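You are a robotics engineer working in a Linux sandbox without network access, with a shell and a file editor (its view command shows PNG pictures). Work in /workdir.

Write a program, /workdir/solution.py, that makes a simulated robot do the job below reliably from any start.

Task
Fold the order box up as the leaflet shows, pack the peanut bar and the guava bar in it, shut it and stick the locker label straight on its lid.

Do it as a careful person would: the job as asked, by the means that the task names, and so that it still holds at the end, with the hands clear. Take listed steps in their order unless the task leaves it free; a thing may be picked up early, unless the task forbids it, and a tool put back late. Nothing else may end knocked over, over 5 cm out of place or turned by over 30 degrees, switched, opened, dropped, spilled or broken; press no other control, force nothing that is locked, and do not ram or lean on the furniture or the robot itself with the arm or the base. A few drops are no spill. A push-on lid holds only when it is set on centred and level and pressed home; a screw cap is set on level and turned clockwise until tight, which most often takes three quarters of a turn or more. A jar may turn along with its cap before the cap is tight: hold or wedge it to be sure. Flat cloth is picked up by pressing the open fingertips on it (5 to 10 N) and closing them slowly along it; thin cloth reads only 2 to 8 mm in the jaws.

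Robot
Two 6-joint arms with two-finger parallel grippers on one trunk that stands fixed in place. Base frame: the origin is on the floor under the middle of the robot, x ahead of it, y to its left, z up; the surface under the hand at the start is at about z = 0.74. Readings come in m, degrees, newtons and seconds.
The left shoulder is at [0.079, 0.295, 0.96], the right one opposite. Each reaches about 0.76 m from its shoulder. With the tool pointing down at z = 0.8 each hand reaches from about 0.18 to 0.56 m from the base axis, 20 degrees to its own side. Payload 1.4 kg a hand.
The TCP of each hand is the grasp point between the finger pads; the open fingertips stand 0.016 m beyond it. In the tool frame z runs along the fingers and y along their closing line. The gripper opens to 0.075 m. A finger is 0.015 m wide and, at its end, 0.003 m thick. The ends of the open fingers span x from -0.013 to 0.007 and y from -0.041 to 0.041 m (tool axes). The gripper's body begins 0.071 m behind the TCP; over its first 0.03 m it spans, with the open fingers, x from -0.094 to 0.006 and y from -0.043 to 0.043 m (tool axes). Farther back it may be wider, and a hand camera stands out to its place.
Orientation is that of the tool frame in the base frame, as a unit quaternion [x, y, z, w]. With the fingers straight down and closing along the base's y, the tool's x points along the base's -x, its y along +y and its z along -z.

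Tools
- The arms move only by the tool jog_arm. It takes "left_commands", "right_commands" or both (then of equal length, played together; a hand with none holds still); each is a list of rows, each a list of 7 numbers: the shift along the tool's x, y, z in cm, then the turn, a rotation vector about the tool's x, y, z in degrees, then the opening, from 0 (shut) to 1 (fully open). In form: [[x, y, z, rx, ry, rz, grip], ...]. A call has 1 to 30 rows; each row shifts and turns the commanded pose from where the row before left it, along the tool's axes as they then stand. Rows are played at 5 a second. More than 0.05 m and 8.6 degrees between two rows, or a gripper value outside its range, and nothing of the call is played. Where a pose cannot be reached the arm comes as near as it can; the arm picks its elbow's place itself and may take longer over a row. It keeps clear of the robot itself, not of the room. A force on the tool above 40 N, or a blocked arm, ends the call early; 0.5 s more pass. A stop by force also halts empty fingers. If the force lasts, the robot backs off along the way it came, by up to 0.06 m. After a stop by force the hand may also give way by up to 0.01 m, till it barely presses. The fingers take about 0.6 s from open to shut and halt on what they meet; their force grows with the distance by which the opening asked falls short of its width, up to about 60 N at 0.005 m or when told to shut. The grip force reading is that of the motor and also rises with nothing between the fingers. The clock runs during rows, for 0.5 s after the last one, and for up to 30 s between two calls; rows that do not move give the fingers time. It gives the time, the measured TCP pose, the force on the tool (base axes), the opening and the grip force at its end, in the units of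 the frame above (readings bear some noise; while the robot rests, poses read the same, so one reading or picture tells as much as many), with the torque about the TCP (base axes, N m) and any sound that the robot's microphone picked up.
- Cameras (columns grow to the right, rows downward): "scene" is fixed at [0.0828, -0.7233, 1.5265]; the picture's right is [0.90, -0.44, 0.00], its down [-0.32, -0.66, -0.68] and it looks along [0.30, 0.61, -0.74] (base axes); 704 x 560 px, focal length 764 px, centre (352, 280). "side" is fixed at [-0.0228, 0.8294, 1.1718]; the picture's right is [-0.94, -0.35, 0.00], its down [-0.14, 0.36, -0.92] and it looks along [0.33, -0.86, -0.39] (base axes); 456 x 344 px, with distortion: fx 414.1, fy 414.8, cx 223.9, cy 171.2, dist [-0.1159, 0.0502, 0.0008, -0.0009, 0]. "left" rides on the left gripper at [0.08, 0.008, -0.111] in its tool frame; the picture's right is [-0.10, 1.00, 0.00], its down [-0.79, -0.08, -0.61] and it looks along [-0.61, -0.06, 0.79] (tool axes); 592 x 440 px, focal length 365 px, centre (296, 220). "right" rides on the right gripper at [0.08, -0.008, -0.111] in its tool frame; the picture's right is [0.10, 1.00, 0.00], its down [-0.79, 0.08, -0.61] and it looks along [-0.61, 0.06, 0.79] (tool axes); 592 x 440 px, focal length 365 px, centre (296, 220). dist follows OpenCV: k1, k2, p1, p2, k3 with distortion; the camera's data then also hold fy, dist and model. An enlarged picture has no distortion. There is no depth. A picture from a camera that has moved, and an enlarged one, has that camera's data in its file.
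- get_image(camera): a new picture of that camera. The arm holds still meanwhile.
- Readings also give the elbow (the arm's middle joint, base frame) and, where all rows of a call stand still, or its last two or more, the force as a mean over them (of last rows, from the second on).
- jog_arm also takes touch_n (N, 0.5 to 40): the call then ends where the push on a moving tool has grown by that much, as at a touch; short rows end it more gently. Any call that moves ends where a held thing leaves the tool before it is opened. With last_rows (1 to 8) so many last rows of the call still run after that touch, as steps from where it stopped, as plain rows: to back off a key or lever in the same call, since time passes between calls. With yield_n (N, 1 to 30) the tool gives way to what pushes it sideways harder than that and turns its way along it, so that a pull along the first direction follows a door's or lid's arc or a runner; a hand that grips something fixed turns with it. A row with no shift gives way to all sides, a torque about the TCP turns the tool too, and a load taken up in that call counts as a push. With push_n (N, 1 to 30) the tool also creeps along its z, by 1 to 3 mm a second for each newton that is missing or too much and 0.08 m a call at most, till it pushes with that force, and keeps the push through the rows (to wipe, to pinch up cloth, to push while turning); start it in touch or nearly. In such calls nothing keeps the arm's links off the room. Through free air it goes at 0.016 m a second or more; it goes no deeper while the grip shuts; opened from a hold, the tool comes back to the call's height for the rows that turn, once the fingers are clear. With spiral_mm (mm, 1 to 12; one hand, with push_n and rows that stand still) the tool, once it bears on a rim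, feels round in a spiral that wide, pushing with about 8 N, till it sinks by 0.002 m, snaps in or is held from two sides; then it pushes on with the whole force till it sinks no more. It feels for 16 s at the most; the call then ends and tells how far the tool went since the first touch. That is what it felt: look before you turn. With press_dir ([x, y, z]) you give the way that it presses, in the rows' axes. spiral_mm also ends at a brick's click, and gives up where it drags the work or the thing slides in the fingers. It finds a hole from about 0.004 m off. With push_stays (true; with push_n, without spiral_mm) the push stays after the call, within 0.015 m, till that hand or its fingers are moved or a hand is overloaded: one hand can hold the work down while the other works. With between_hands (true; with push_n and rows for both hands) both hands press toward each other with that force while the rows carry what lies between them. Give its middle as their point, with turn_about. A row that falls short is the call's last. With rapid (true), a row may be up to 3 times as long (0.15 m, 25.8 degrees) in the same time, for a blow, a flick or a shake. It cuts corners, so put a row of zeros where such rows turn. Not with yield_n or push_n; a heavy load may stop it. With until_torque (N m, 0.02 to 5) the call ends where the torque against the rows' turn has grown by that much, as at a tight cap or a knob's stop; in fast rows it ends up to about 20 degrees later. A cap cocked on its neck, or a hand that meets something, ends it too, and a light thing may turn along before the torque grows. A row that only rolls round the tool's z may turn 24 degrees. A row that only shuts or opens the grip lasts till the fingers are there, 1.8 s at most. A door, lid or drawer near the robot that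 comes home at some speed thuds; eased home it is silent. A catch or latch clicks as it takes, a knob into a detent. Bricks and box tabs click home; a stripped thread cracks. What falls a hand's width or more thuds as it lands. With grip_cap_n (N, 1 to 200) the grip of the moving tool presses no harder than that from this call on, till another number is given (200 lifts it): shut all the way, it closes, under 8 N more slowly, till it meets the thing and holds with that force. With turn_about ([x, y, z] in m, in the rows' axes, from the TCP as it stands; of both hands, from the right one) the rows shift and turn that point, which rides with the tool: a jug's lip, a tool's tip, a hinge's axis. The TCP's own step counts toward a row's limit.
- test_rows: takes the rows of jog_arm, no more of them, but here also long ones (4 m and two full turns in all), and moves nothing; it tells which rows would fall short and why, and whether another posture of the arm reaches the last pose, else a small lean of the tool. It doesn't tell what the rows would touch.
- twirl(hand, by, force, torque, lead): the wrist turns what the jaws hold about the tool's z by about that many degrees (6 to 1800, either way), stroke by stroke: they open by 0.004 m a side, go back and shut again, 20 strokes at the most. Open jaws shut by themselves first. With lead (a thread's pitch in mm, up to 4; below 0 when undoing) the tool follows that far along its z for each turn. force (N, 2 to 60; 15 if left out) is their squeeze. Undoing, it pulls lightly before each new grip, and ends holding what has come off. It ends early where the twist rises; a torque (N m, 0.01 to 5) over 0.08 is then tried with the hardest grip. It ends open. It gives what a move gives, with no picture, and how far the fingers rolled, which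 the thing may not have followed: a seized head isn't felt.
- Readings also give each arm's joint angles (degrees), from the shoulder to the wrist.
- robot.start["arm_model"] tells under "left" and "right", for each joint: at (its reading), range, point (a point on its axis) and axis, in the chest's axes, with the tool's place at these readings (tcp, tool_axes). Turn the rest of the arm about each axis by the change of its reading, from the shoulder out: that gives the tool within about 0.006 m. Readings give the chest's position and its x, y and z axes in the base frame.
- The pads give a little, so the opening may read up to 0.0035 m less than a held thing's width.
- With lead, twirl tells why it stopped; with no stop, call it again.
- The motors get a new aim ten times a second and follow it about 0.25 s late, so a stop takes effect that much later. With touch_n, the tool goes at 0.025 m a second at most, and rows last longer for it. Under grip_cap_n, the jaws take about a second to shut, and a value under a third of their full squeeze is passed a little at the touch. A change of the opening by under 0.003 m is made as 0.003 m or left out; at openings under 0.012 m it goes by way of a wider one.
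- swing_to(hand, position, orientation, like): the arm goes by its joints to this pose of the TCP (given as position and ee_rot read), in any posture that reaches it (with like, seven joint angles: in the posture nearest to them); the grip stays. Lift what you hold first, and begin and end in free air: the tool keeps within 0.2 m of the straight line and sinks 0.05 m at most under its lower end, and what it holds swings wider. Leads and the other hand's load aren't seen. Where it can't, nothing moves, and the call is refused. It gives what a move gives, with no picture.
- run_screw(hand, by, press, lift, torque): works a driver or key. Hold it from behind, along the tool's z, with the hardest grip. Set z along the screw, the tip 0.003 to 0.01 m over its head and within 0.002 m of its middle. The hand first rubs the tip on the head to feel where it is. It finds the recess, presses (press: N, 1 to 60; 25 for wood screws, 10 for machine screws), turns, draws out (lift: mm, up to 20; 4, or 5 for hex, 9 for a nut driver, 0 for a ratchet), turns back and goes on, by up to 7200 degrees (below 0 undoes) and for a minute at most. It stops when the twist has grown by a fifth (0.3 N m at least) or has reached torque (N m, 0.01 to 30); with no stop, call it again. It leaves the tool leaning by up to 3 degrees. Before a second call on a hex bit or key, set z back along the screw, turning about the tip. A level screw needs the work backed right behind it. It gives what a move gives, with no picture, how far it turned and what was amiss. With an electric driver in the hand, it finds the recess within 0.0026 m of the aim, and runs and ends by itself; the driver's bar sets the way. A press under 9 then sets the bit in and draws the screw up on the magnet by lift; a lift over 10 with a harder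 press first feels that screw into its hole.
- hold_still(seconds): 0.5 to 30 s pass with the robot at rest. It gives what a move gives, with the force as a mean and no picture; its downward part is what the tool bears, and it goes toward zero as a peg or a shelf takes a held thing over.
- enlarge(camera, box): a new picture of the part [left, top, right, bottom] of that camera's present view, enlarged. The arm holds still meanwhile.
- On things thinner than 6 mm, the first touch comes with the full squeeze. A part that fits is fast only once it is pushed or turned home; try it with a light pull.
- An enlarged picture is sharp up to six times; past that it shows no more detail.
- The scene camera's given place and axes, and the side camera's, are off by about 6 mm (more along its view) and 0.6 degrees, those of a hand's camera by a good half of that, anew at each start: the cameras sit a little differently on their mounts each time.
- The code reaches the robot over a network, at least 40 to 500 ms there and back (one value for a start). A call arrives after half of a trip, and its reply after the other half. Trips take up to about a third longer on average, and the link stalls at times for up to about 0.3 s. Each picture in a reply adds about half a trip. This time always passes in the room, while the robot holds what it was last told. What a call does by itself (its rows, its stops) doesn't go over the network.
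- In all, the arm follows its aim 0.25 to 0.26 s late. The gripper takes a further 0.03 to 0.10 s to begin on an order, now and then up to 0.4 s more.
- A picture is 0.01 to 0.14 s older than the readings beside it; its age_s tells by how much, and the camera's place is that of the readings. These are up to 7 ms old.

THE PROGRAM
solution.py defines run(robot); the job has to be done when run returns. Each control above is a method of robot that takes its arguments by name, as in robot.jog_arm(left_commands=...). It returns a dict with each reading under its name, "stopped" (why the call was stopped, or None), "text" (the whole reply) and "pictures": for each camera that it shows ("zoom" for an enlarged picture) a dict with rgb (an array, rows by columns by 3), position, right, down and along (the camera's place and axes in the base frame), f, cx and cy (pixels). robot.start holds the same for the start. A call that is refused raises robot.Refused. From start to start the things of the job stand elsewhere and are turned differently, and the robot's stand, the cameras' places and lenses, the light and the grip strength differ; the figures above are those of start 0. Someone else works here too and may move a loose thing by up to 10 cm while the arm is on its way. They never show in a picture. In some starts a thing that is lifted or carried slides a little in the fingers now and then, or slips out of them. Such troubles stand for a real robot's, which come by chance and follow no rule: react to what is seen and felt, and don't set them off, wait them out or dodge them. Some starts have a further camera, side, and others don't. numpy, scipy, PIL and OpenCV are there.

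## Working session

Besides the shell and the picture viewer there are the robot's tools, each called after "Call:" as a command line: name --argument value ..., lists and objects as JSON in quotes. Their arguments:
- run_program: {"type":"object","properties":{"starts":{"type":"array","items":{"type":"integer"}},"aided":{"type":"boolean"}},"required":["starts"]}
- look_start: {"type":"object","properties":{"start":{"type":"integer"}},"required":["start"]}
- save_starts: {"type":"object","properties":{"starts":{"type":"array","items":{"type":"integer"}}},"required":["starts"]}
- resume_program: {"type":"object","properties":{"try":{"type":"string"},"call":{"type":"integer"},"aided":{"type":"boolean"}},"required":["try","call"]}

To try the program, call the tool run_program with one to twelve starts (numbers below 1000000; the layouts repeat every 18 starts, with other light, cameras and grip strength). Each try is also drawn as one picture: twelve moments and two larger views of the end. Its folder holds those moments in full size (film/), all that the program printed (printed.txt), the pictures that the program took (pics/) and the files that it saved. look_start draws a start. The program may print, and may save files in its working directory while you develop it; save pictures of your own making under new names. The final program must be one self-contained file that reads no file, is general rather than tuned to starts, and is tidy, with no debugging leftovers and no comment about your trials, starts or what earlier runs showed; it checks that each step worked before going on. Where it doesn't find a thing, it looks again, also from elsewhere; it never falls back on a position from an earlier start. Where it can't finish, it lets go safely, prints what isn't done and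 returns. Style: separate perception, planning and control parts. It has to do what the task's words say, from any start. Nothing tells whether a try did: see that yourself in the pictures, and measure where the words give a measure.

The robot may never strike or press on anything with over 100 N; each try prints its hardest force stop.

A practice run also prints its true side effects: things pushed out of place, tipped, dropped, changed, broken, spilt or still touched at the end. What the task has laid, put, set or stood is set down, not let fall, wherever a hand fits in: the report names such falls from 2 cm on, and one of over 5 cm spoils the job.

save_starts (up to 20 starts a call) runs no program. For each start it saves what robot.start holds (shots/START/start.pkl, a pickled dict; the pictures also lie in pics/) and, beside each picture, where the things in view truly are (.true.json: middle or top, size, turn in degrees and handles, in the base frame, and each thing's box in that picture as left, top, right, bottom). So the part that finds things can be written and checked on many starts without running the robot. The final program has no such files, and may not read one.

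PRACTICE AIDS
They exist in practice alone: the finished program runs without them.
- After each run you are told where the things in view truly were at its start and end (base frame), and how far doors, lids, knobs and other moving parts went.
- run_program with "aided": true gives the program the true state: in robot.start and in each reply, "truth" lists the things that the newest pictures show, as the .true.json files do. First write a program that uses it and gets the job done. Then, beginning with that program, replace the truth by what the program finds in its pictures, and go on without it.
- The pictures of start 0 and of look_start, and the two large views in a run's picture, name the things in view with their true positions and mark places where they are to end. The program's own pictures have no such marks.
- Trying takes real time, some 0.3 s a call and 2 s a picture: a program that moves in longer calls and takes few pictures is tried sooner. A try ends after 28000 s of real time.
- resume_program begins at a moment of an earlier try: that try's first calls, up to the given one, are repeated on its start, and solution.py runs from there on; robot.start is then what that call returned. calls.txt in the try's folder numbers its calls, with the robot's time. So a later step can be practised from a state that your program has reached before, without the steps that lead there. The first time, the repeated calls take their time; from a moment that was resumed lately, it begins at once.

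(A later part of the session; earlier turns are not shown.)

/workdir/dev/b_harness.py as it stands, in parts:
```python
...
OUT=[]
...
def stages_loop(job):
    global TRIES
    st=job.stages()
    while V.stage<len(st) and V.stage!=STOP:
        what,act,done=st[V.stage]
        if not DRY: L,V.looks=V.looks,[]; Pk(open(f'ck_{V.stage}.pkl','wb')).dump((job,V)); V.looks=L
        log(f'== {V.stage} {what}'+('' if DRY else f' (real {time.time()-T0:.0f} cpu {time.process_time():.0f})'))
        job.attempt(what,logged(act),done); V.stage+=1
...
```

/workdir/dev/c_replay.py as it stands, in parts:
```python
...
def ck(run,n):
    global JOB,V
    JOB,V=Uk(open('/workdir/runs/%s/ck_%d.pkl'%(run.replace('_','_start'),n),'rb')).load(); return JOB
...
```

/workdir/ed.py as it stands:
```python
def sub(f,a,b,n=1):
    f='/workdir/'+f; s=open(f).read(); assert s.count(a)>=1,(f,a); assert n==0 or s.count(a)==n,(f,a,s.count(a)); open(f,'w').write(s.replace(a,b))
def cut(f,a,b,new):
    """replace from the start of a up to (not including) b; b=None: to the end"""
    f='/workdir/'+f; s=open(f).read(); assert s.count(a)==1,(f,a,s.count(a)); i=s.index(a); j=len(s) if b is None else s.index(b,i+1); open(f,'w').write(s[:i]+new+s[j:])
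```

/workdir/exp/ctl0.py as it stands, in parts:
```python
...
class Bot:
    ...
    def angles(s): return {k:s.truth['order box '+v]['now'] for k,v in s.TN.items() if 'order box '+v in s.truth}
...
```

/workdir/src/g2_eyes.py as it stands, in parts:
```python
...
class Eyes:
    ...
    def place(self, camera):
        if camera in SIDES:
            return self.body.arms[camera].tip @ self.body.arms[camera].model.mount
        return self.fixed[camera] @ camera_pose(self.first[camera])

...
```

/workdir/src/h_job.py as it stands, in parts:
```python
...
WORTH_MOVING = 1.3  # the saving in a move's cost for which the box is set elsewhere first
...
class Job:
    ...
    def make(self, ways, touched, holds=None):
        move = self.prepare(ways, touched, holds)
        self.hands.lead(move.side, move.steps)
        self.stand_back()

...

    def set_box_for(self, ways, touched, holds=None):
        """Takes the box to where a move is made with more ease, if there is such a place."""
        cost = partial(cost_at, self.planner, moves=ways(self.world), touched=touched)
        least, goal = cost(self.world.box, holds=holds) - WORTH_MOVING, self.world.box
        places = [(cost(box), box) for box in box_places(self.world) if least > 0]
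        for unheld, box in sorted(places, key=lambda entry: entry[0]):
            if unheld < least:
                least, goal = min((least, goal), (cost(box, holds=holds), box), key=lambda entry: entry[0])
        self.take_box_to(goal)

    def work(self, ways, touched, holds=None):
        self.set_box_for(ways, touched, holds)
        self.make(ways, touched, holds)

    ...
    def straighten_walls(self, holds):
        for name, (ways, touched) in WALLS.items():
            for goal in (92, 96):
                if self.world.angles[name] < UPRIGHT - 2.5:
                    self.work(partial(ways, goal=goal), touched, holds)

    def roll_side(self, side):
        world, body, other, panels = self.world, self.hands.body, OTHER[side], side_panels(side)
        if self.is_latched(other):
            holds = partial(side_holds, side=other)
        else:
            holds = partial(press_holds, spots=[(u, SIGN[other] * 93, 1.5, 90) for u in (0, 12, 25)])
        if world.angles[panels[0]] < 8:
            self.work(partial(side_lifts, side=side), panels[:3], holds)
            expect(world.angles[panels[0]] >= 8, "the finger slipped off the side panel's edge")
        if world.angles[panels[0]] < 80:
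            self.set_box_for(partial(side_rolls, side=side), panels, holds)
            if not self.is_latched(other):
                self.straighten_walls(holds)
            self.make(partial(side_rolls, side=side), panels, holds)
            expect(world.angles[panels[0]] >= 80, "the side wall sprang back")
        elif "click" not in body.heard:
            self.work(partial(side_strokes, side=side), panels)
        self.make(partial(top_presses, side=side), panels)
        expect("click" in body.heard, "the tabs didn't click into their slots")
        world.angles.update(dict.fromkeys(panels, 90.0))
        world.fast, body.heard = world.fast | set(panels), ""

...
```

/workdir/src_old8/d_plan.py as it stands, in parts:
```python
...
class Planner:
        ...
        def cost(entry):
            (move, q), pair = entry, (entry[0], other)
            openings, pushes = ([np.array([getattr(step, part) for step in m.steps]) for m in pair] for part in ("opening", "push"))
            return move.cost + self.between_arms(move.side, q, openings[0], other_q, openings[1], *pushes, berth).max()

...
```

```bash
cd /workdir && cat dev/b_harness.py dev/d_tests.py tr.sh bd.sh build.sh dryall.sh off.py
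```

```text
ROBOT=None; RESUME=None; OVERRIDE=False; STOP=None; DEVTRIES=None; WATCH={}; TRACE={}
class D: pass
def dev_init():
    global V; V=D(); V.n=0; V.t=0; V.fresh=0; V.truth={}; V.G=None; V.looks=[]; V.pics=[]; V.places={}; V.shown={}; V.stage=0; V.tb=None
def log(*a):
    t=re.sub(r'np\.(float|int)\d+\(([^)]*)\)',r'\2',' '.join(map(str,a))).replace('array','')
    if DRY: OUT.append(t)
    else: open('log.txt','a').write(f'{V.n} {V.t:.0f}s {t}\n')
OUT=[]
def note(r):
    for t in r.get('truth') or []: V.truth[t['name']]=dict(t,n=V.n)
    V.t=r.get('t',V.t)
def patch(cls,name):
    old=getattr(cls,name)
    def deco(f): setattr(cls,name,lambda *a,**k:f(old,*a,**k))
    return deco
@patch(Body,'call')
def _(old,s,name,**kw):
    V.n+=1
    if DRY:
        for a in s.arms.values(): a.q=a.aimed_q.copy(); a.opening=a.aimed_opening; a.grip=3.
        V.t+=.7+.2*len(kw.get('left_commands') or kw.get('right_commands') or [])+kw.get('seconds',0)
        return dict(stopped=None,text='')
    if name not in('get_image','enlarge'): V.fresh=V.n
    r=old(s,name,**kw); note(r)
    if name=='enlarge': p=r['pictures']['zoom']; V.pics.append((V.n,kw['camera'],p['f'],p['cx'],p['cy']))
    elif 'left_position' in r:
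        for l in r['text'].split('\n'):
            if l and not l.startswith(('t:','left_','right_','chest','left joints','right joints','stops so')): log('  >>',l[:110])
        if name in('jog_arm','hold_still') and V.stage and any(f.name=='lead' for f in traceback.extract_stack()): trace(s,r,name,kw)
    return r
def trace(b,r,name,kw):
    w=JOB.world; t=f'{V.stage} {V.n} '+('dwell' if name=='hold_still' else 'r%d'%len(kw.get('left_commands') or kw['right_commands'])); work=JOB.hands.last_way[0]
    for x,a in b.arms.items():
        if x+'_commands' in kw or name=='hold_still' and x==work: t+=f" |{x[0].upper()} {rr(apply(inv(w.box),a.tip[:3,3])*1e3)} e{rr((a.tip-a.aim)[:3,3]*1e3)} p{rr(a.push)} f{rr(a.exerted())} F{rr(r[x+'_force'])} o{a.opening*1e3:.0f}/{a.grip:.0f}"
    names=TRACE.get(V.stage)
    if names and work and (name=='hold_still' or work+'_commands' in kw) and w.worked:
        JOB.eyes.view('side' if work=='left' and 'side' in JOB.eyes.fixed else 'scene',around(b.arms[work].tip[:3,3]+.02*Z,.075)); B,A=trueangles(w)
        t+=' || '+' '.join(f'{ab(n)}={A[n]:.0f}' for n in A if ab(n) in names.split())+('' if B is None or apart(V.G@B,w.box)<.003 else ' B'+dpose(V.G@B,w.box))
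    open('trace.txt','a').write(t+'\n')
@patch(Body,'regain')
def _(old,s,side):
    a=s.arms[side]; e=rr((a.tip-a.aim)[:3,3]*1e3); r=old(s,side); log('   regain',side,e,'' if r else 'REFUSED'); return r
def fresh(n): return V.truth.get(n,{'n':-1})['n']>=V.fresh
def truebox(w):
    T=V.truth
    if not fresh('order box'): return None,0
    b=T['order box']; a=b['yaw']+90; c=np.array(b['centre']); A=[];Bq=[]; tip=np.degrees(np.arcsin(np.clip((c[2]-.7415)/.0565,0,1))) if b['tilt']>2 and V.stage<=3 else 0.
    if tip and b['tilt']<40: tip=b['tilt']
    f=lambda u:.0565+(u-.0565)*cos(tip)
    if w.box is not None: a0=yawof(w.box); a=a0+wrap(a-a0,180)
    for n,p in (('left outer wall',(0,.0932)),('right outer wall',(0,-.0932)),('front wall',(-.0565,0)),('back wall',(.0565,0))):
        if fresh('order box '+n): A.append(p); Bq.append(T['order box '+n]['pivot'][:2])
    A=np.array(A+[(0,0.)]);A[:,0]=f(A[:,0]);Bq=np.array(Bq+[c[:2]])
    if len(A)>3:
        a0,b0=A-A.mean(0),Bq-Bq.mean(0); a2=np.degrees(np.arctan2((a0[:,0]*b0[:,1]-a0[:,1]*b0[:,0]).sum(),(a0*b0).sum())); a+=np.clip(wrap(a2-a),-.5,.5)
    R=rot(Z,a); return pose(R,[*(Bq-A@R[:2,:2].T).mean(0),.7415]),tip
def trueangles(w):
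    B,tip=truebox(w); A={k:V.truth['order box '+v]['now'] for k,v in TN.items() if fresh('order box '+v)}
    if B is not None: A['bottom']=tip
    if 'back' in A: A['back']-=tip
    return B,A
def truething(n):
    t=V.truth.get({'label':'locker label'}.get(n,n))
    return None if not t else (np.eye(4) if V.G is None else V.G)@pose(rot(Z,t['yaw']+90),t['centre'])
dpose=lambda A,B,p=360:rr([*((A-B)[:2,3]*1e3),wrap(yawof(A)-yawof(B),p)],1)
bstr=lambda B:f'{B[0,3]*1e3:.0f},{B[1,3]*1e3:.0f},{yawof(B):.1f}'
@patch(Eyes,'view')
def _(old,s,camera,*a,**k):
    v=old(s,camera,*a,**k); v.rec=dict(pic=V.pics[-1],run=os.path.basename(os.getcwd()),place=v.place,white=s.white[camera],doubt=v.doubt); V.places[V.n]=v.place; V.views.append(v) if hasattr(V,'views') else 0; return v
@patch(Fit,'support')
def _(old,s,*a):
    r=old(s,*a)
    if not a and 'V' in globals(): V.sup=r
    return r
@patch(Eyes,'look')
def _(old,s,*a,**k):
    w=s.world
    if DRY: w.worked={}; return 0.
    rec=dict(box=w.box,angles=dict(w.angles),worked=dict(w.worked),fast=set(w.fast),k=k,stage=V.stage,arms={x:(m.true_joints,m.opening,m.model.values) for x,m in s.body.arms.items()}); V.views=[]; err=None; t0=time.process_time()
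    try: d=old(s,*a,**k)
    except Failure as e: err=e; d=0.
    B,A=trueangles(w); rec.update(n=V.n,views=[v.rec for v in V.views],est=(w.box,dict(w.angles))); del V.views; t=''; bad=False
    if B is not None and V.G is not None:
        B=V.G@B; bad=apart(B,w.box)>.005; t=f' E{dpose(w.box,B)}'*int(apart(B,w.box)>.0025); tl=V.truth['order box']['tilt']; t+=f' TILT{tl}'*(tl>1)
    rec['true']=(B if V.G is not None else None,A); V.looks.append(rec)
    for n in NAMES:
        e=w.angles[n]; x=A.get(n); wrong=x is not None and abs(e-x)>(12 if n.endswith(('top','inner')) else 5)
        if wrong or abs((e if x is None else x)-V.shown.get(n,0))>(1.5 if n in('front','back') else 2.5): t+=f' {ab(n)}={e:.0f}?' if x is None else f' {ab(n)}={x:.0f}'+f'(!{e:.0f})'*int(wrong); V.shown[n]=e if x is None else x
        if wrong and OVERRIDE: w.angles[n]=x
    if V.tb is None or apart(V.tb,w.box)>.002: t=' box '+bstr(w.box)+t; V.tb=w.box
    if t or V.sup[1]<.55: log(f'   look {V.sup[1]:.2f}{t}')
    if OVERRIDE and (bad or err) and B is not None: w.box=B; w.worked={}; return apart(B,rec['box'])
    if err: raise err
    return d
@patch(Eyes,'spot')
def _(old,s,camera,name,near=None,*a,**k):
    if DRY: return near
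    r=old(s,camera,name,near,*a,**k); T=truething(name)
    if r is None or T is None or V.G is not None and (V.stage or np.linalg.norm((r-T)[:2,3])>.003): log('   spot',camera,name,'None' if r is None else bstr(r)+('' if T is None else ' E'+dpose(r,T,180)+' z%.0f'%((r-T)[2,3]*1e3)))
    return r
@patch(Eyes,'is_in_box')
def _(old,s,n):
    if DRY: return True
    r=old(s,n); t=V.truth[n]; log('   in box',r,rr(apply(inv(s.world.box)@V.G,t['centre'])*1e3),'yaw %.0f'%wrap(t['yaw']+90-yawof(s.world.box),180),'tilt',t['tilt']); return r
@patch(Eyes,'measure_arms')
def _(old,s):
    old(s); s.view('scene',around(s.world.box[:3,3],.1)) if V.truth else 0; B=truebox(s.world)[0]
    if B is not None: V.G=s.world.box@inv(B)
    log('   cal %.2f'%s.misfit,*(rr(a.model.values[3,:5],1) for a in s.body.arms.values()),'G',dpose(s.world.box,B) if B is not None else '')
@patch(Eyes,'_take_shot')
def _(old,s,*a):
    r=old(s,*a)
    if not r: log('   shot failed',a,rr(V.sup,2))
    return r
@patch(Eyes,'survey')
def _(old,s):
    old(s); w=s.world; log('   edge %.3f'%w.table_edge,'leaflet',None if w.leaflet is None else bstr(w.leaflet))
def explain(P,m,touched=(),other=None):
    ch=P.arms[m.side].chain; q=ch.inverse(np.array([s.tip for s in m.steps])); o={}; op=np.array([s.opening for s in m.steps])
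    for i,s in enumerate(m.steps):
        g,b=P.gaps(arm_balls(ch,q[i],s.opening),s,touched)
        for n in g:
            if g[n]<b[n].berth*.5: o[ab(n)]=min(o.get(ab(n),(99,0)),(int(g[n]*1e3),i))
    if other:
        a=P.arms[other.side]; g=ball_gaps(arm_balls(ch,q,op),arm_balls(a.chain,a.chain.inverse(other.steps[-1].tip),other.steps[-1].opening))
        if g.min()<.022: o['ARM']=(int(g.min()*1e3),int(g.argmin()))
    g=P.own_room(m.side,q,op,np.array([s.push for s in m.steps]))
    if g.min()<.015: o['OWN']=(int(g.min()*1e3),int(g.argmin()))
    mg=joint_margin(P.as_read(m.side,q)).min()
    return f'{m.side[0].upper()} {m.note} c{m.cost:.1f} '+' '.join(f'{k}:{v[0]}@{v[1]}' for k,v in o.items())+f' margin{mg:.0f}'*int(mg<8)
def why(P,moves,n=2):
    o=[]
    for m in moves:
        ch=P.arms[m.side].chain; q=ch.inverse(np.array([s.tip for s in m.steps])); j=joint_margin(P.as_read(m.side,q)); sh=np.nan_to_num(P.own_room(m.side,q,np.array([s.opening for s in m.steps]),np.array([s.push for s in m.steps])),nan=1)
        o.append((min(j.min(),sh.min()*1e3-8),m.side,m.note,'step',int(j.argmin()),rr(q[j.argmin()]),'own',int(sh.argmin()),int(sh.min()*1e3)))
    for e in sorted(o,key=lambda e:-e[0])[:n]: log('  why %.0f'%e[0],*e[1:])
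def caller():
    f=sys._getframe(3); w=f.f_locals.get('ways'); return getattr(getattr(w,'func',w),'__name__',f.f_code.co_name)
@patch(Planner,'best')
def _(old,s,moves,touched,*a,**k):
    c=caller()
    if c[0]=='_' or c in('withdraw','park'): return old(s,moves,touched,*a,**k)
    try: m=old(s,moves,touched,*a,**k)
    except Failure:
        if c!='can_pack': why(s,moves)
        raise
    if c!='can_pack': log(' #',c,explain(s,m,touched))
    return m
@patch(Planner,'best_beside')
def _(old,s,moves,touched,other,*a):
    m=old(s,moves,touched,other,*a)
    if caller() not in('make_way','withdraw'): log(' #  beside',explain(s,m,touched))
    elif np.linalg.norm((m.steps[0].tip[:3,3]-MIDDLE)[:2])>.4: log(' #  far rest',m.side,'%.1f'%m.cost)
    return m
@patch(Eyes,'held_strip')
def _(old,s,g,m):
    if DRY:
        o=s.hands.planner.best_beside(s._overviews(g[:3,3],g[:3,2]),(),m,.06); s.hands.travel(o.side,o.steps[0].tip,WIDEST); log('   view',rr(unit((o.steps[0].tip@s.body.arms[o.side].model.mount-g)[:3,3])@g[:3,:3],2)); return g
    r=old(s,g,m); t=V.truth['locker label']; T=truething('label'); L=g@STRIP_TO_LABEL; F=pose(rot(Z,yawof(L)),L[:3,3]); loc=lambda p:rr(apply(inv(F),p)*1e3)
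    log('   held true',loc(T[:3,3]),'yaw %.1f tilt %d'%(wrap(yawof(T)-yawof(F),180),t['tilt']),'seen',None if r is None else loc((r@STRIP_TO_LABEL)[:3,3])+' yaw/roll'+rr(np.degrees((inv(F)@r)[[0,2],1])*[-1,1],1)); return r
@patch(Eyes,'label_on')
def _(old,s,lid): return lid if DRY else old(s,lid)
@patch(Planner,'best_with_hold')
def _(old,s,moves,touched,holds):
    if caller()=='least_cost': return old(s,moves,touched,holds)
    try: m,h=old(s,moves,touched,holds)
    except Failure: why(s,moves); raise
    log(' #',caller(),explain(s,m,touched,h),'| hold','same' if JOB.hands.has_hold(h) else explain(s,replace(h,steps=h.steps[-1:]),h.pinches)); return m,h
@patch(Planner,'way')
def _(old,s,side,*a,**k):
    r=old(s,side,*a,**k)
    if r[1]>4:
        A=s.arms[side]; O=s.arms[OTHER[side]]; b=arm_balls(A.chain,r[0],a[1]); g,_=s.gaps(b,Step(None),()); g['ARM']=ball_gaps(b,arm_balls(O.chain,O.true_joints,O.opening)); g['OWN']=s.own_room(side,r[0],a[1])
        log('   WAY',side,'%.1f'%r[1],sys._getframe(4).f_code.co_name,*(f'{ab(n)}:{v.min()*1e3:.0f}@{v.argmin()}' for n,v in g.items() if v.min()<(.02 if n.isupper() else .008)))
    return r
@patch(Hands,'lead')
def _(old,s,side,steps):
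    W=WATCH.get(V.stage)
    if DRY or not W or len(steps)<W.get('min',8): return old(s,side,steps)
    for i,st in enumerate(steps):
        old(s,side,[st]); a=s.arms[side]
        for c in W.get('cams',['scene']): JOB.eyes.view(c,around(a.tip[:3,3],W.get('r',.07)) if c not in SIDES else None)
        B,A=trueangles(s.world)
        log(f'     {i}',' '.join(f'{ab(n)}={A[n]:.0f}' for n in W['names'] if n in A),'tip',rr(apply(inv(s.world.box),a.tip[:3,3])*1e3),'e',rr((a.tip-a.aim)[:3,3]*1e3),'f',rr(a.exerted(),1),'o%.0f'%(a.opening*1e3),'' if B is None else 'B'+dpose(V.G@B,s.world.box)+' t%d'%V.truth['order box']['tilt'])
@patch(Job,'take_box_to')
def _(old,s,g):
    if gap(g,s.world.box)[0]>.01 or gap(g,s.world.box)[1]>4: log('   BOXTO',bstr(g))
    return old(s,g)
class Pk(pickle.Pickler):
    def persistent_id(s,o):
        if isinstance(o,type) and globals().get(o.__name__) is o and o.__module__==Body.__module__: return o.__name__
        if o is ROBOT: return 'ROBOT'
class Uk(pickle.Unpickler):
    def persistent_load(s,i): return globals()[i]
def logged(act):
    def f():
        try: act()
        except Failure as e: log('  FAIL',e,[x.name for x in traceback.extract_tb(e.__traceback__) if x.name not in('f','_','<lambda>','expect')]); raise
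    return f
def stages_loop(job):
    global TRIES
    st=job.stages()
    while V.stage<len(st) and V.stage!=STOP:
        what,act,done=st[V.stage]
        if not DRY: L,V.looks=V.looks,[]; Pk(open(f'ck_{V.stage}.pkl','wb')).dump((job,V)); V.looks=L
        log(f'== {V.stage} {what}'+('' if DRY else f' (real {time.time()-T0:.0f} cpu {time.process_time():.0f})'))
        job.attempt(what,logged(act),done); V.stage+=1
def final():
    for c in JOB.eyes.fixed: JOB.eyes.view(c,around(JOB.world.box[:3,3]+.04*Z,.12))
    B,A=trueangles(JOB.world); L=V.truth['locker label']
    return 'label '+rr(apply(inv(B),L['centre'])*1e3)+' yaw %.0f tilt %d'%(wrap(L['yaw']+90-yawof(B),180),L['tilt'])+''.join(f' {ab(n)}={A[n]:.0f}' for n in A if abs(A[n]-90)>2.5 and n!='bottom')
def refresh(j):
    b=j.hands.body; b.robot=D(); b.robot.start={'pictures':j.eyes.first}; j.hands.rests={s:j.hands._rests(s) for s in SIDES}; b.robot=ROBOT; j.__dict__.setdefault('label_taken',False); j.hands.__dict__.setdefault('last_way',(None,None)); j.planner.setbacks=[]; j.world.worked=conv(j.world.worked,j.world.angles)
def run(robot):
    global ROBOT,JOB,V,T0,STOP; ROBOT=robot; dev_init(); T0=time.time()
    try:
        if RESUME:
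            C=[(Uk(open('/workdir/runs/%s/ck_%d.pkl'%(r[0].replace('_','_start'),r[1]),'rb')).load(),r) for r in RESUME]
            (JOB,V),r=min(C,key=lambda c:abs(c[0][1].t-robot.start['t'])+100*sum(np.abs((a.reading@TIP_TO_TCP)[:3,3]-robot.start.get(s+'_position',0)).sum() for s,a in c[0][0].hands.arms.items())); refresh(JOB); log('resumed',r,robot.start['t'])
            if len(r)>2: STOP=r[2]
        else: note(robot.start); JOB=Job(robot)
        globals().get('main',stages_loop)(JOB); log('DONE' if STOP is None else 'STOPPED')
    except Exception as e: log('EXC',repr(e),[(f.name,f.lineno) for f in traceback.extract_tb(e.__traceback__) if f.name not in('f','_','<lambda>')][2:])
    if V.stage>19 and SHUT and V.G is not None: log('FINAL',final())
    log(f'end real {time.time()-T0:.0f} cpu {time.process_time():.0f} pics {len(V.pics)}'); pickle.dump(dict(looks=V.looks,pics=V.pics,places=V.places),open('looks.pkl','wb'))
def dry(S,show=True,edge=None):
    global JOB,expect,ROBOT; dev_init(); OUT.clear(); ROBOT=R=D(); R.start=pickle.load(open(f'/workdir/shots/{S}/start.pkl','rb')); R.Refused=KeyError
    job=JOB=Job(R); w=job.world; V.truth={k:dict(v,n=0) for k,v in start_truth(S).items()}; w.box=truebox(w)[0]
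    w.bars={n:truething(n) for n in BARS}; w.label=truething('label'); w.table_edge,w.leaflet=pickle.load(open('/workdir/tmp/lay.pkl','rb'))[S]
    job.surveyed=True; V.stage=1; expect=lambda c,o:None; job.hands.park(*SIDES)
    try: stages_loop(job)
    except Failure as e: log('EXC',e)
    log('t=%.0f calls %d'%(V.t,V.n))
    if show: print('\n'.join(OUT))
NOSIDE=None; SABOTAGE=None
def start_key(): return int(round(ROBOT.start['left_position'][0]*1e4)) if not hasattr(V,'key') else V.key
@patch(Eyes,'__init__')
def _(old,s,h):
    old(s,h); V.key=start_key()
    if NOSIDE and NOSIDE(V.key): s.fixed.pop('side',None); log('NOSIDE')
@patch(Hands,'lead')
def _(old,s,side,steps):
    if SABOTAGE and V.stage==19 and SABOTAGE(V.key) and not s.planner.setbacks and any(x.dwell>5 for x in steps): raise Failure('SABOTAGE')
    return old(s,side,steps)
./bd.sh "TRIES=3; TRACE={4:'lbe back',5:'lfe front',12:'lo lt li',13:'ro rt ri',16:'tuck lid',17:'lw lid',18:'rw lid',19:'lid tuck'}; $1"
#!/bin/bash
# dev build: bd.sh "OVERRIDE=True; RESUME=[('085_4',3,5),...]" [extra.py]   (run, from stage, stop stage)
cd /workdir; echo "$1" > tmp/cfg.py; ./build.sh src/*.py dev/*.py tmp/cfg.py $2
python3 - <<P
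exec(open('tmp/cfg.py').read())
for r in globals().get('RESUME',[]):
    d='runs/'+r[0].replace('_','_start'); print(d[5:],r[1],[l.split()[0] for l in open(d+'/log.txt') if f'== {r[1]} ' in l])
P
#!/bin/bash
# usage: build.sh file1 file2 ...  -> solution.py
cd /workdir; for f in "$@"; do cat $f; echo; echo; done > solution.py; python3 -m py_compile solution.py
cd /workdir; export MALLOC_MMAP_THRESHOLD_=1000000000 MALLOC_TRIM_THRESHOLD_=1000000000 OMP_NUM_THREADS=1 OPENBLAS_NUM_THREADS=1; (python3 off.py tmp/dryall.py ${1:-0 1 2 3 4 5 6 7 8} > tmp/d1.txt &  python3 off.py tmp/dryall.py ${2:-9 10 11 12 13 14 15 16 17} > tmp/d2.txt; wait); cat tmp/d1.txt tmp/d2.txt
# offline: python3 off.py script.py  (runs script inside the namespace of the current sources)
import sys,os,types,glob; src=open(sys.argv[1]).read() if len(sys.argv)>1 and sys.argv[1]!='-' else sys.stdin.read(); os.chdir('/workdir/tmp'); sys.path.insert(0,'/workdir')
m=types.ModuleType('sol'); sys.modules['sol']=m; G=m.__dict__
for f in sorted(glob.glob('/workdir/src/*.py'))+sorted(glob.glob('/workdir/dev/*.py')): exec(compile(open(f).read(),f,'exec'),G)
G['DRY']=True; G['ROBOT']=object(); G['ARGS']=sys.argv[2:]; exec(src,G)
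```

```bash
cd /workdir && python3 - <<'E'
from ed import *
f='src/h_job.py'
sub(f,'''    def set_box_for(self, ways, touched, holds=None):
        """Takes the box to where a move is made with more ease, if there is such a place."""''','''    def set_box_for(self, ways, touched, holds=None, worth=WORTH_MOVING):
        """Takes the box to where a move is made with more ease, if there is such a place."""''',1)
sub(f,"cost(self.world.box, holds=holds) - WORTH_MOVING, self","cost(self.world.box, holds=holds) - worth, self",1)
sub(f,'''    def work(self, ways, touched, holds=None):
        self.set_box_for(ways, touched, holds)''','''    def work(self, ways, touched, holds=None, worth=WORTH_MOVING):
        self.set_box_for(ways, touched, holds, worth)''',1)
sub(f,"self.work(partial(ways, goal=goal), touched, holds)","self.work(partial(ways, goal=goal), touched, holds, 3 * WORTH_MOVING)",1)
sub(f,"self.make(partial(side_rolls, side=side), panels, holds)","self.work(partial(side_rolls, side=side), panels, holds, 3 * WORTH_MOVING)",1)
E
cat tmp/dryall.py; time ./dryall.sh
```

```text
for S in map(int,ARGS):
    try: dry(S,False)
    except Exception as e: OUT.append('EXC '+repr(e)+str(traceback.extract_tb(e.__traceback__)[-1]))
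    open(f'dry{S}.txt','w').write('\n'.join(OUT)); o=[]
    for l in OUT:
        c=re.search(r' c(\d+\.\d)',l)
        if (c and float(c[1])>4.5 or re.search('FAIL|WAY|why|EXC',l)) and l not in o: o.append(l)
    print(f'S{S} shifts',sum('bar_shifts' in l for l in OUT),'boxto',sum('BOXTO' in l for l in OUT),'slides',sum('slide_blank L' in l for l in OUT),OUT[-1]+''.join('\n  '+l[:150] for l in o[:4]),flush=True)
S0 shifts 2 boxto 3 slides 0 t=1086 calls 397
S1 shifts 2 boxto 6 slides 2 t=1136 calls 423
   # back_wall_folds L (-60, 15) c4.9 lw:5@2 | hold R (10, -200, 1.5, 0) c0.3 
S2 shifts 2 boxto 4 slides 4 t=1129 calls 416
S3 shifts 0 boxto 4 slides 0 t=1025 calls 375
S4 shifts 1 boxto 2 slides 1 t=1047 calls 383
S5 shifts 1 boxto 2 slides 0 t=1038 calls 376
   # side_rolls L (-1, 24, -10, 45) c5.1 ARM:20@12 OWN:13@19 | hold R (25, -93.0, 1.5, 90) c0.5 
S6 shifts 1 boxto 2 slides 0 t=1055 calls 380
S7 shifts 2 boxto 2 slides 1 t=1094 calls 397
S8 shifts 1 boxto 1 slides 1 t=1038 calls 373
   # back_wall_folds R (90, 0) c5.3 leaflet:9@2 | hold L (10, 200, 1.5, 0) c0.2 
S9 shifts 1 boxto 2 slides 1 t=1045 calls 380
S10 shifts 2 boxto 5 slides 1 t=1135 calls 414
S11 shifts 0 boxto 6 slides 1 t=1085 calls 397
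S12 shifts 0 boxto 5 slides 1 t=1069 calls 391
S13 shifts 2 boxto 2 slides 2 t=1087 calls 397
S14 shifts 0 boxto 2 slides 1 t=1029 calls 369
S15 shifts 2 boxto 2 slides 0 t=1090 calls 396
S16 shifts 2 boxto 2 slides 2 t=1089 calls 395
S17 shifts 2 boxto 6 slides 1 t=1144 calls 422
   # bar_shifts L ((25, -12), 0.37999999999999995, 0.5150000000000002) c5.3 gb:4@8 margin6
real	7m17.689s
user	13m38.496s
sys	0m0.272s
```

```bash
cd /workdir && cat dev/a_util.py dev/c_replay.py | cut -c1-220; python3 off.py <<'E'
job=ck('107_120',2)
w=job.world
w.angles.update(bottom=25,back=0,front=87)
V.stage=3; STOP=5; expect=lambda c,o:None
try: stages_loop(job)
except Exception as e: print('EXC',repr(e))
print('\n'.join(OUT))
E
```

```text
import pickle, time, os, sys, traceback, glob, json
np.set_printoptions(precision=3,suppress=True,linewidth=200)
DRY=False
TN={'front':'front wall','back':'back wall','lid':'lid','tuck':'tuck flap'}
for _k in SIDES: TN.update({_k+' front ear':_k+' front ear',_k+' back ear':_k+' back ear',_k+' wing':_k+' lid wing',_k+' outer':_k+' outer wall',_k+' top':_k+' wall top',_k+' inner':_k+' inner wall'})
ab=lambda k:''.join(w[0] for w in k.split()) if ' ' in k else k
rr=lambda v,n=0:','.join(f'{x:.{n}f}' for x in np.ravel(v))
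yawof=lambda B:np.degrees(np.arctan2(B[1,0],B[0,0]))
FLAT0=dict.fromkeys(PANELS,0.)
def start_truth(S):
    o={}
    for f in glob.glob(f'/workdir/shots/{S%18}/pics/*.true.json'):
        T=json.load(open(f)); o.update({t['name']:t for t in (T if isinstance(T,list) else T['things'])})
    return o
def overlay(view,frames=None,seen=None,col=(0,255,0),im=None):
    if im is None: im=np.ascontiguousarray(np.clip(view.image*200,0,255).astype(np.uint8)[...,::-1])
    for n,q in PANELS.items() if frames else ():
        P=apply(frames[n],q.outline)
        if apply(inv(view.place),P)[:,2].min()>0.01: cv2.polylines(im,[np.round(view.project(P)*8).astype(np.int32)],True,col,1,cv2.LINE_AA,3)
    if seen is not None:
        for uv,f,c in zip(view.project(seen.points+seen.across*(seen.offset*seen.found*MM)[:,None]),seen.found,seen.covered): cv2.circle(im,tuple(np.round(np.clip(uv,-99,999)*8).astype(int).tolist()),10,(0,255,0) if f el
    return im
def montage(ims,tags=None,n=None,W=None):
    n=n or (min(3,len(ims)) if len(ims)!=4 else 2); W=W or min(700,1400//n); H=W*3//4; o=np.zeros((H*-(-len(ims)//n),W*n,3),np.uint8)
    for i,im in enumerate(ims):
        f=min(W/im.shape[1],H/im.shape[0]); im=cv2.resize(im,None,fx=f,fy=f,interpolation=cv2.INTER_AREA)[:H,:W].copy()
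        if tags: cv2.putText(im,str(tags[i]),(4,16),0,.5,(0,255,255),1)
        o[i//n*H:i//n*H+im.shape[0],i%n*W:i%n*W+im.shape[1]]=im
    cv2.imwrite('/workdir/tmp/m.png',o)
DBG=[]
def load_looks(pat):
    out=[]
    for d in sorted(x for p in pat.split() for x in glob.glob(f'/workdir/runs/{p}*')):
        if not os.path.exists(d+'/looks.pkl'): continue
        P=pickle.load(open(d+'/looks.pkl','rb')); files=sorted(glob.glob(d+'/pics/*_zoom.json'),key=lambda f:int(os.path.basename(f).split('_')[0]))
        m={p[0]:f for p,f in zip(P['pics'][::-1],files[::-1])}
        for r in P['looks']:
            r['id']=os.path.basename(d).replace('start','')+':%d'%r['n']
            for v in r['views']: v['file']=m.get(v['pic'][0])
            if all(v['file'] for v in r['views']): out.append(r)
    return out
def rec_balls(r):
    B=[arm_balls(Chain(s,nudge(v[3])),q,o) for s,(q,o,v) in r['arms'].items()]
    return np.vstack([np.column_stack(b) for b in B])
def rec_views(r,skip=()):
    o=[]
    for v in r['views']:
        n,cam,f,cx,cy=v['pic']
        if cam in skip: continue
        w=View(dict(rgb=cv2.imread(v['file'][:-5]+'.png')[...,::-1],f=f,cx=cx,cy=cy),v['place'],v['white'],v['doubt'],rec_balls(r)); w.cam=cam; o.append(w)
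    return o
def pic(run,n):
    d=glob.glob(f'/workdir/runs/{run.replace("_","_start")}')[0]; P=pickle.load(open(d+'/looks.pkl','rb')); files=sorted(glob.glob(d+'/pics/*_zoom.png'),key=lambda f:int(os.path.basename(f).split('_')[0]))
    (n,cam,f,cx,cy),fn=min(zip(P['pics'][::-1],files[::-1]),key=lambda e:abs(e[0][0]-n)); J=json.load(open(fn[:-4]+'.json'))
    white=[v['white'] for r in P['looks'] for v in r['views'] if v['pic'][1]==cam][0]
    v=View(dict(rgb=cv2.imread(fn)[...,::-1],f=f,cx=cx,cy=cy),P.get('places',{}).get(n,camera_pose(J)),white); v.cam=cam; v.tag=f'{run}:{n}{cam}'; return v
def show(*spec,n=None,W=None):
    vs=[pic(r,k) for r,ks in zip(spec[::2],spec[1::2]) for k in ks]; montage([overlay(v) for v in vs],[v.tag for v in vs],n,W); return vs
def ck(run,n):
    global JOB,V
    JOB,V=Uk(open('/workdir/runs/%s/ck_%d.pkl'%(run.replace('_','_start'),n),'rb')).load(); return JOB
def conv(W,A,stage=9): return W if isinstance(W,dict) else {n:(A[n]-20,A[n]+10) if stage<4 and n in EARS else (-10,165) for n in W}
== 3 back wall
 # back_wall_folds L (0, 30) c8.9 lw:2@12 | hold R (10, -200, 1.5, 0) c0.5 
 # back_wall_folds L (30, 30) c6.6 lw:0@3 | hold same
== 4 left back ear
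 # ear_folds L (0, 0) c0.8  | hold R (10, -190, 1.5, 0) c0.0 
```

```bash
cd /workdir && cp -r src src_old9 && ./tr.sh "NOSIDE=lambda k:k%2==0"
```

```text
(no output)
```

Call:
run_program --starts '[116,118,120,126,127,128,129,131,133,137,140,142]' --aided true

```text
start 116: the program ran to its end; ended at 1671 s after 843 calls; force stops 0; side effects: none; picture: runs/112_start116/film.png
truly, at the start (base frame, m): order box middle [0.255, 0.04, 0.741], turned -97.0 degrees; peanut bar middle [0.293, 0.349, 0.748], turned -24.0 degrees; order box inside top [0.259, 0.039, 0.743], turned -97.0 degrees; guava bar middle [0.476, 0.243, 0.748], turned 57.0 degrees; locker label middle [0.448, -0.336, 0.815], turned -70.0 degrees; order box left inner wall middle [0.278, 0.225, 0.741], turned to 0.0 degrees (shut 90.0, open 0.0); order box left wall top middle [0.274, 0.193, 0.741], turned to 0.0 degrees (shut 90.0, open 0.0); order box right outer wall middle [0.24, -0.082, 0.741], turned to -0.0 degrees (shut 90.0, open 0.0); order box right back ear middle [0.324, -0.085, 0.741], turned to 0.0 degrees (shut 90.0, open 0.0); order box left outer wall middle [0.27, 0.161, 0.741], turned to -0.0 degrees (shut 90.0, open 0.0); order box right wall top middle [0.236, -0.114, 0.741], turned to 0.0 degrees (shut 90.0, open 0.0); order box left back ear middle [0.353, 0.143, 0.741], turned to 0.0 degrees (shut 90.0, open 0.0); order box back wall middle [0.34, 0.029, 0.741], turned to -0.0 degrees (shut 90.0, open 0.0); order box right inner wall middle [0.232, -0.146, 0.741], turned to 0.0 degrees (shut 90.0, open 0.0); order box right front ear middle [0.157, -0.064, 0.741], turned to -0.0 degrees (shut 90.0, open 0.0); order box left front ear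 middle [0.186, 0.164, 0.741], turned to -0.0 degrees (shut 90.0, open 0.0)
truly, at the end (base frame, m): order box middle [0.388, 0.038, 0.741], turned -61.0 degrees; peanut bar middle [0.407, 0.012, 0.751], turned -61.0 degrees; order box inside top [0.392, 0.04, 0.743], turned -61.0 degrees; guava bar middle [0.376, 0.07, 0.751], turned 119.0 degrees; locker label middle [0.387, 0.04, 0.799], turned -63.0 degrees; order box left wall top middle [0.344, 0.117, 0.8], turned to 86.9 degrees (shut 90.0, open 0.0); order box left back ear middle [0.372, 0.132, 0.769], turned to 89.5 degrees (shut 90.0, open 0.0); order box left outer wall middle [0.343, 0.12, 0.771], turned to 89.5 degrees (shut 90.0, open 0.0); order box left inner wall middle [0.346, 0.114, 0.771], turned to 92.3 degrees (shut 90.0, open 0.0); order box left lid wing middle [0.35, 0.108, 0.776], turned to 95.2 degrees (shut 90.0, open 0.0); order box left front ear middle [0.317, 0.101, 0.769], turned to 89.5 degrees (shut 90.0, open 0.0); order box right front ear middle [0.404, -0.056, 0.769], turned to 89.5 degrees (shut 90.0, open 0.0); order box right wall top middle [0.432, -0.041, 0.8], turned to 89.3 degrees (shut 90.0, open 0.0); order box front wall middle [0.339, 0.01, 0.77], turned to 89.3 degrees (shut 90.0, open 0.0); order box tuck flap middle [0.341, 0.012, 0.769], turned to 88.3 degrees (shut 90.0, open 0.0); order box right lid wing middle [0.428, -0.032, 0.776], turned to 94.6 degrees (shut 90.0, open 0.0)
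truly, parts that move: order box left inner wall turns from 90 (shut) to 0 (open) degrees: 0 at the start, 0 to 111.5 on the way, 92.3 at the end; order box left wall top turns from 90 (shut) to 0 (open) degrees: 0 at the start, -0.2 to 95.1 on the way, 86.9 at the end; order box right outer wall turns from 90 (shut) to 0 (open) degrees: -0 at the start, -0.1 to 90.4 on the way, 89.5 at the end; order box right back ear turns from 90 (shut) to 0 (open) degrees: 0 at the start, -36.3 to 148.8 on the way, 89.5 at the end; order box left outer wall turns from 90 (shut) to 0 (open) degrees: -0 at the start, -0 to 90.4 on the way, 89.5 at the end; order box right wall top turns from 90 (shut) to 0 (open) degrees: 0 at the start, -0.1 to 98.9 on the way, 89.3 at the end; order box left back ear turns from 90 (shut) to 0 (open) degrees: 0 at the start, -36.3 to 150.3 on the way, 89.5 at the end; order box back wall turns from 90 (shut) to 0 (open) degrees: -0 at the start, -0 to 150 on the way, 91.1 at the end

start 118: the program ran to its end; ended at 1470 s after 861 calls; force stops 0; side effects: none; picture: runs/112_start118/film.png
truly, at the start (base frame, m): order box middle [0.33, 0.119, 0.741], turned -85.0 degrees; peanut bar middle [0.372, 0.364, 0.748], turned -136.0 degrees; order box inside top [0.334, 0.12, 0.743], turned -85.0 degrees; guava bar middle [0.349, 0.477, 0.748], turned -62.0 degrees; locker label middle [0.383, -0.28, 0.815], turned -60.0 degrees; order box left wall top middle [0.316, 0.274, 0.742], turned to 0.0 degrees (shut 90.0, open 0.0); order box right front ear middle [0.255, -0.002, 0.742], turned to 0.0 degrees (shut 90.0, open 0.0); order box left inner wall middle [0.314, 0.305, 0.742], turned to 0.0 degrees (shut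 90.0, open 0.0); order box left outer wall middle [0.319, 0.241, 0.742], turned to -0.0 degrees (shut 90.0, open 0.0); order box left front ear middle [0.236, 0.227, 0.742], turned to -0.0 degrees (shut 90.0, open 0.0); order box right outer wall middle [0.34, -0.003, 0.742], turned to 0.0 degrees (shut 90.0, open 0.0); order box front wall middle [0.245, 0.112, 0.742], turned to 0.0 degrees (shut 90.0, open 0.0); order box right wall top middle [0.343, -0.035, 0.742], turned to 0.0 degrees (shut 90.0, open 0.0); order box left back ear middle [0.404, 0.241, 0.742], turned to 0.0 degrees (shut 90.0, open 0.0); order box right inner wall middle [0.345, -0.067, 0.742], turned to 0.0 degrees (shut 90.0, open 0.0); order box right back ear middle [0.423, 0.012, 0.741], turned to 0.0 degrees (shut 90.0, open 0.0)
truly, at the end (base frame, m): order box middle [0.383, 0.105, 0.741], turned -60.0 degrees; peanut bar middle [0.401, 0.078, 0.751], turned -61.0 degrees; order box inside top [0.386, 0.107, 0.743], turned -60.0 degrees; guava bar middle [0.369, 0.133, 0.751], turned -61.0 degrees; locker label middle [0.385, 0.105, 0.799], turned -62.0 degrees; label feeder middle [0.435, -0.249, 0.777], turned -60.0 degrees; order box left wall top middle [0.338, 0.184, 0.799], turned to 90.6 degrees (shut 90.0, open 0.0); order box left front ear middle [0.31, 0.168, 0.77], turned to 89.5 degrees (shut 90.0, open 0.0); order box left outer wall middle [0.337, 0.187, 0.771], turned to 89.5 degrees (shut 90.0, open 0.0); order box left inner wall middle [0.34, 0.18, 0.771], turned to 88.7 degrees (shut 90.0, open 0.0); order box left lid wing middle [0.344, 0.175, 0.776], turned to 95.9 degrees (shut 90.0, open 0.0); order box left back ear middle [0.365, 0.199, 0.769], turned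 to 89.5 degrees (shut 90.0, open 0.0); order box lid middle [0.383, 0.106, 0.797], turned to 91.2 degrees (shut 90.0, open 0.0); order box front wall middle [0.333, 0.077, 0.77], turned to 89.2 degrees (shut 90.0, open 0.0); order box tuck flap middle [0.336, 0.079, 0.769], turned to 88.4 degrees (shut 90.0, open 0.0); order box back wall middle [0.431, 0.133, 0.771], turned to 91.2 degrees (shut 90.0, open 0.0)
truly, parts that move: order box left wall top turns from 90 (shut) to 0 (open) degrees: 0 at the start, -0.3 to 98.6 on the way, 90.6 at the end; order box right front ear turns from 90 (shut) to 0 (open) degrees: 0 at the start, -29 to 155.1 on the way, 89.5 at the end; order box left inner wall turns from 90 (shut) to 0 (open) degrees: 0 at the start, -0.1 to 99 on the way, 88.7 at the end; order box left outer wall turns from 90 (shut) to 0 (open) degrees: -0 at the start, -0 to 90.5 on the way, 89.5 at the end; order box left front ear turns from 90 (shut) to 0 (open) degrees: -0 at the start, -29 to 155.7 on the way, 89.5 at the end; order box right outer wall turns from 90 (shut) to 0 (open) degrees: 0 at the start, 0 to 90.5 on the way, 89.5 at the end; order box front wall turns from 90 (shut) to 0 (open) degrees: 0 at the start, 0 to 147.2 on the way, 89.2 at the end; order box right wall top turns from 90 (shut) to 0 (open) degrees: 0 at the start, 0 to 96.7 on the way, 89.7 at the end

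start 120: the program ran to its end; ended at 1795 s after 847 calls; force stops 0; side effects: none; picture: runs/112_start120/film.png
truly, at the start (base frame, m): order box middle [0.401, 0.138, 0.741], turned -79.0 degrees; peanut bar middle [0.453, 0.428, 0.748], turned 72.0 degrees; order box inside top [0.405, 0.139, 0.743], turned -79.0 degrees; guava bar middle [0.572, 0.396, 0.748], turned 25.0 degrees; locker label middle [0.559, -0.233, 0.815], turned -71.0 degrees; order box left wall top middle [0.371, 0.29, 0.741], turned to 0.0 degrees (shut 90.0, open 0.0); order box left inner wall middle [0.364, 0.321, 0.741], turned to 0.0 degrees (shut 90.0, open 0.0); order box left outer wall middle [0.377, 0.258, 0.741], turned to -0.0 degrees (shut 90.0, open 0.0); order box left front ear middle [0.296, 0.234, 0.741], turned to -0.0 degrees (shut 90.0, open 0.0); order box right front ear middle [0.341, 0.009, 0.741], turned to -0.0 degrees (shut 90.0, open 0.0); order box left back ear middle [0.461, 0.267, 0.741], turned to 0.0 degrees (shut 90.0, open 0.0); order box front wall middle [0.318, 0.121, 0.741], turned to 0.0 degrees (shut 90.0, open 0.0); order box right outer wall middle [0.425, 0.018, 0.741], turned to -0.0 degrees (shut 90.0, open 0.0); order box right wall top middle [0.432, -0.014, 0.741], turned to 0.0 degrees (shut 90.0, open 0.0); order box right inner wall middle [0.438, -0.045, 0.741], turned to 0.0 degrees (shut 90.0, open 0.0); order box back wall middle [0.485, 0.155, 0.741], turned to -0.0 degrees (shut 90.0, open 0.0)
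truly, at the end (base frame, m): order box middle [0.376, 0.041, 0.741], turned -92.0 degrees; peanut bar middle [0.375, 0.009, 0.751], turned 88.0 degrees; order box inside top [0.38, 0.04, 0.743], turned -92.0 degrees; guava bar middle [0.377, 0.075, 0.751], turned 88.0 degrees; locker label middle [0.375, 0.038, 0.799], turned -91.0 degrees; order box right wall top middle [0.373, -0.05, 0.8], turned to 88.9 degrees (shut 90.0, open 0.0); order box right front ear middle [0.341, -0.049, 0.77], turned to 89.5 degrees (shut 90.0, open 0.0); order box left wall top middle [0.378, 0.131, 0.799], turned to 91.3 degrees (shut 90.0, open 0.0); order box right outer wall middle [0.373, -0.053, 0.771], turned to 89.5 degrees (shut 90.0, open 0.0); order box left front ear middle [0.346, 0.132, 0.77], turned to 89.5 degrees (shut 90.0, open 0.0); order box right inner wall middle [0.373, -0.046, 0.771], turned to 90.4 degrees (shut 90.0, open 0.0); order box right lid wing middle [0.374, -0.04, 0.776], turned to 93.8 degrees (shut 90.0, open 0.0); order box right back ear middle [0.404, -0.05, 0.769], turned to 89.5 degrees (shut 90.0, open 0.0); order box left outer wall middle [0.378, 0.134, 0.771], turned to 89.5 degrees (shut 90.0, open 0.0); order box left inner wall middle [0.378, 0.127, 0.771], turned to 87.9 degrees (shut 90.0, open 0.0); order box left lid wing middle [0.378, 0.12, 0.776], turned to 96.8 degrees (shut 90.0, open 0.0)
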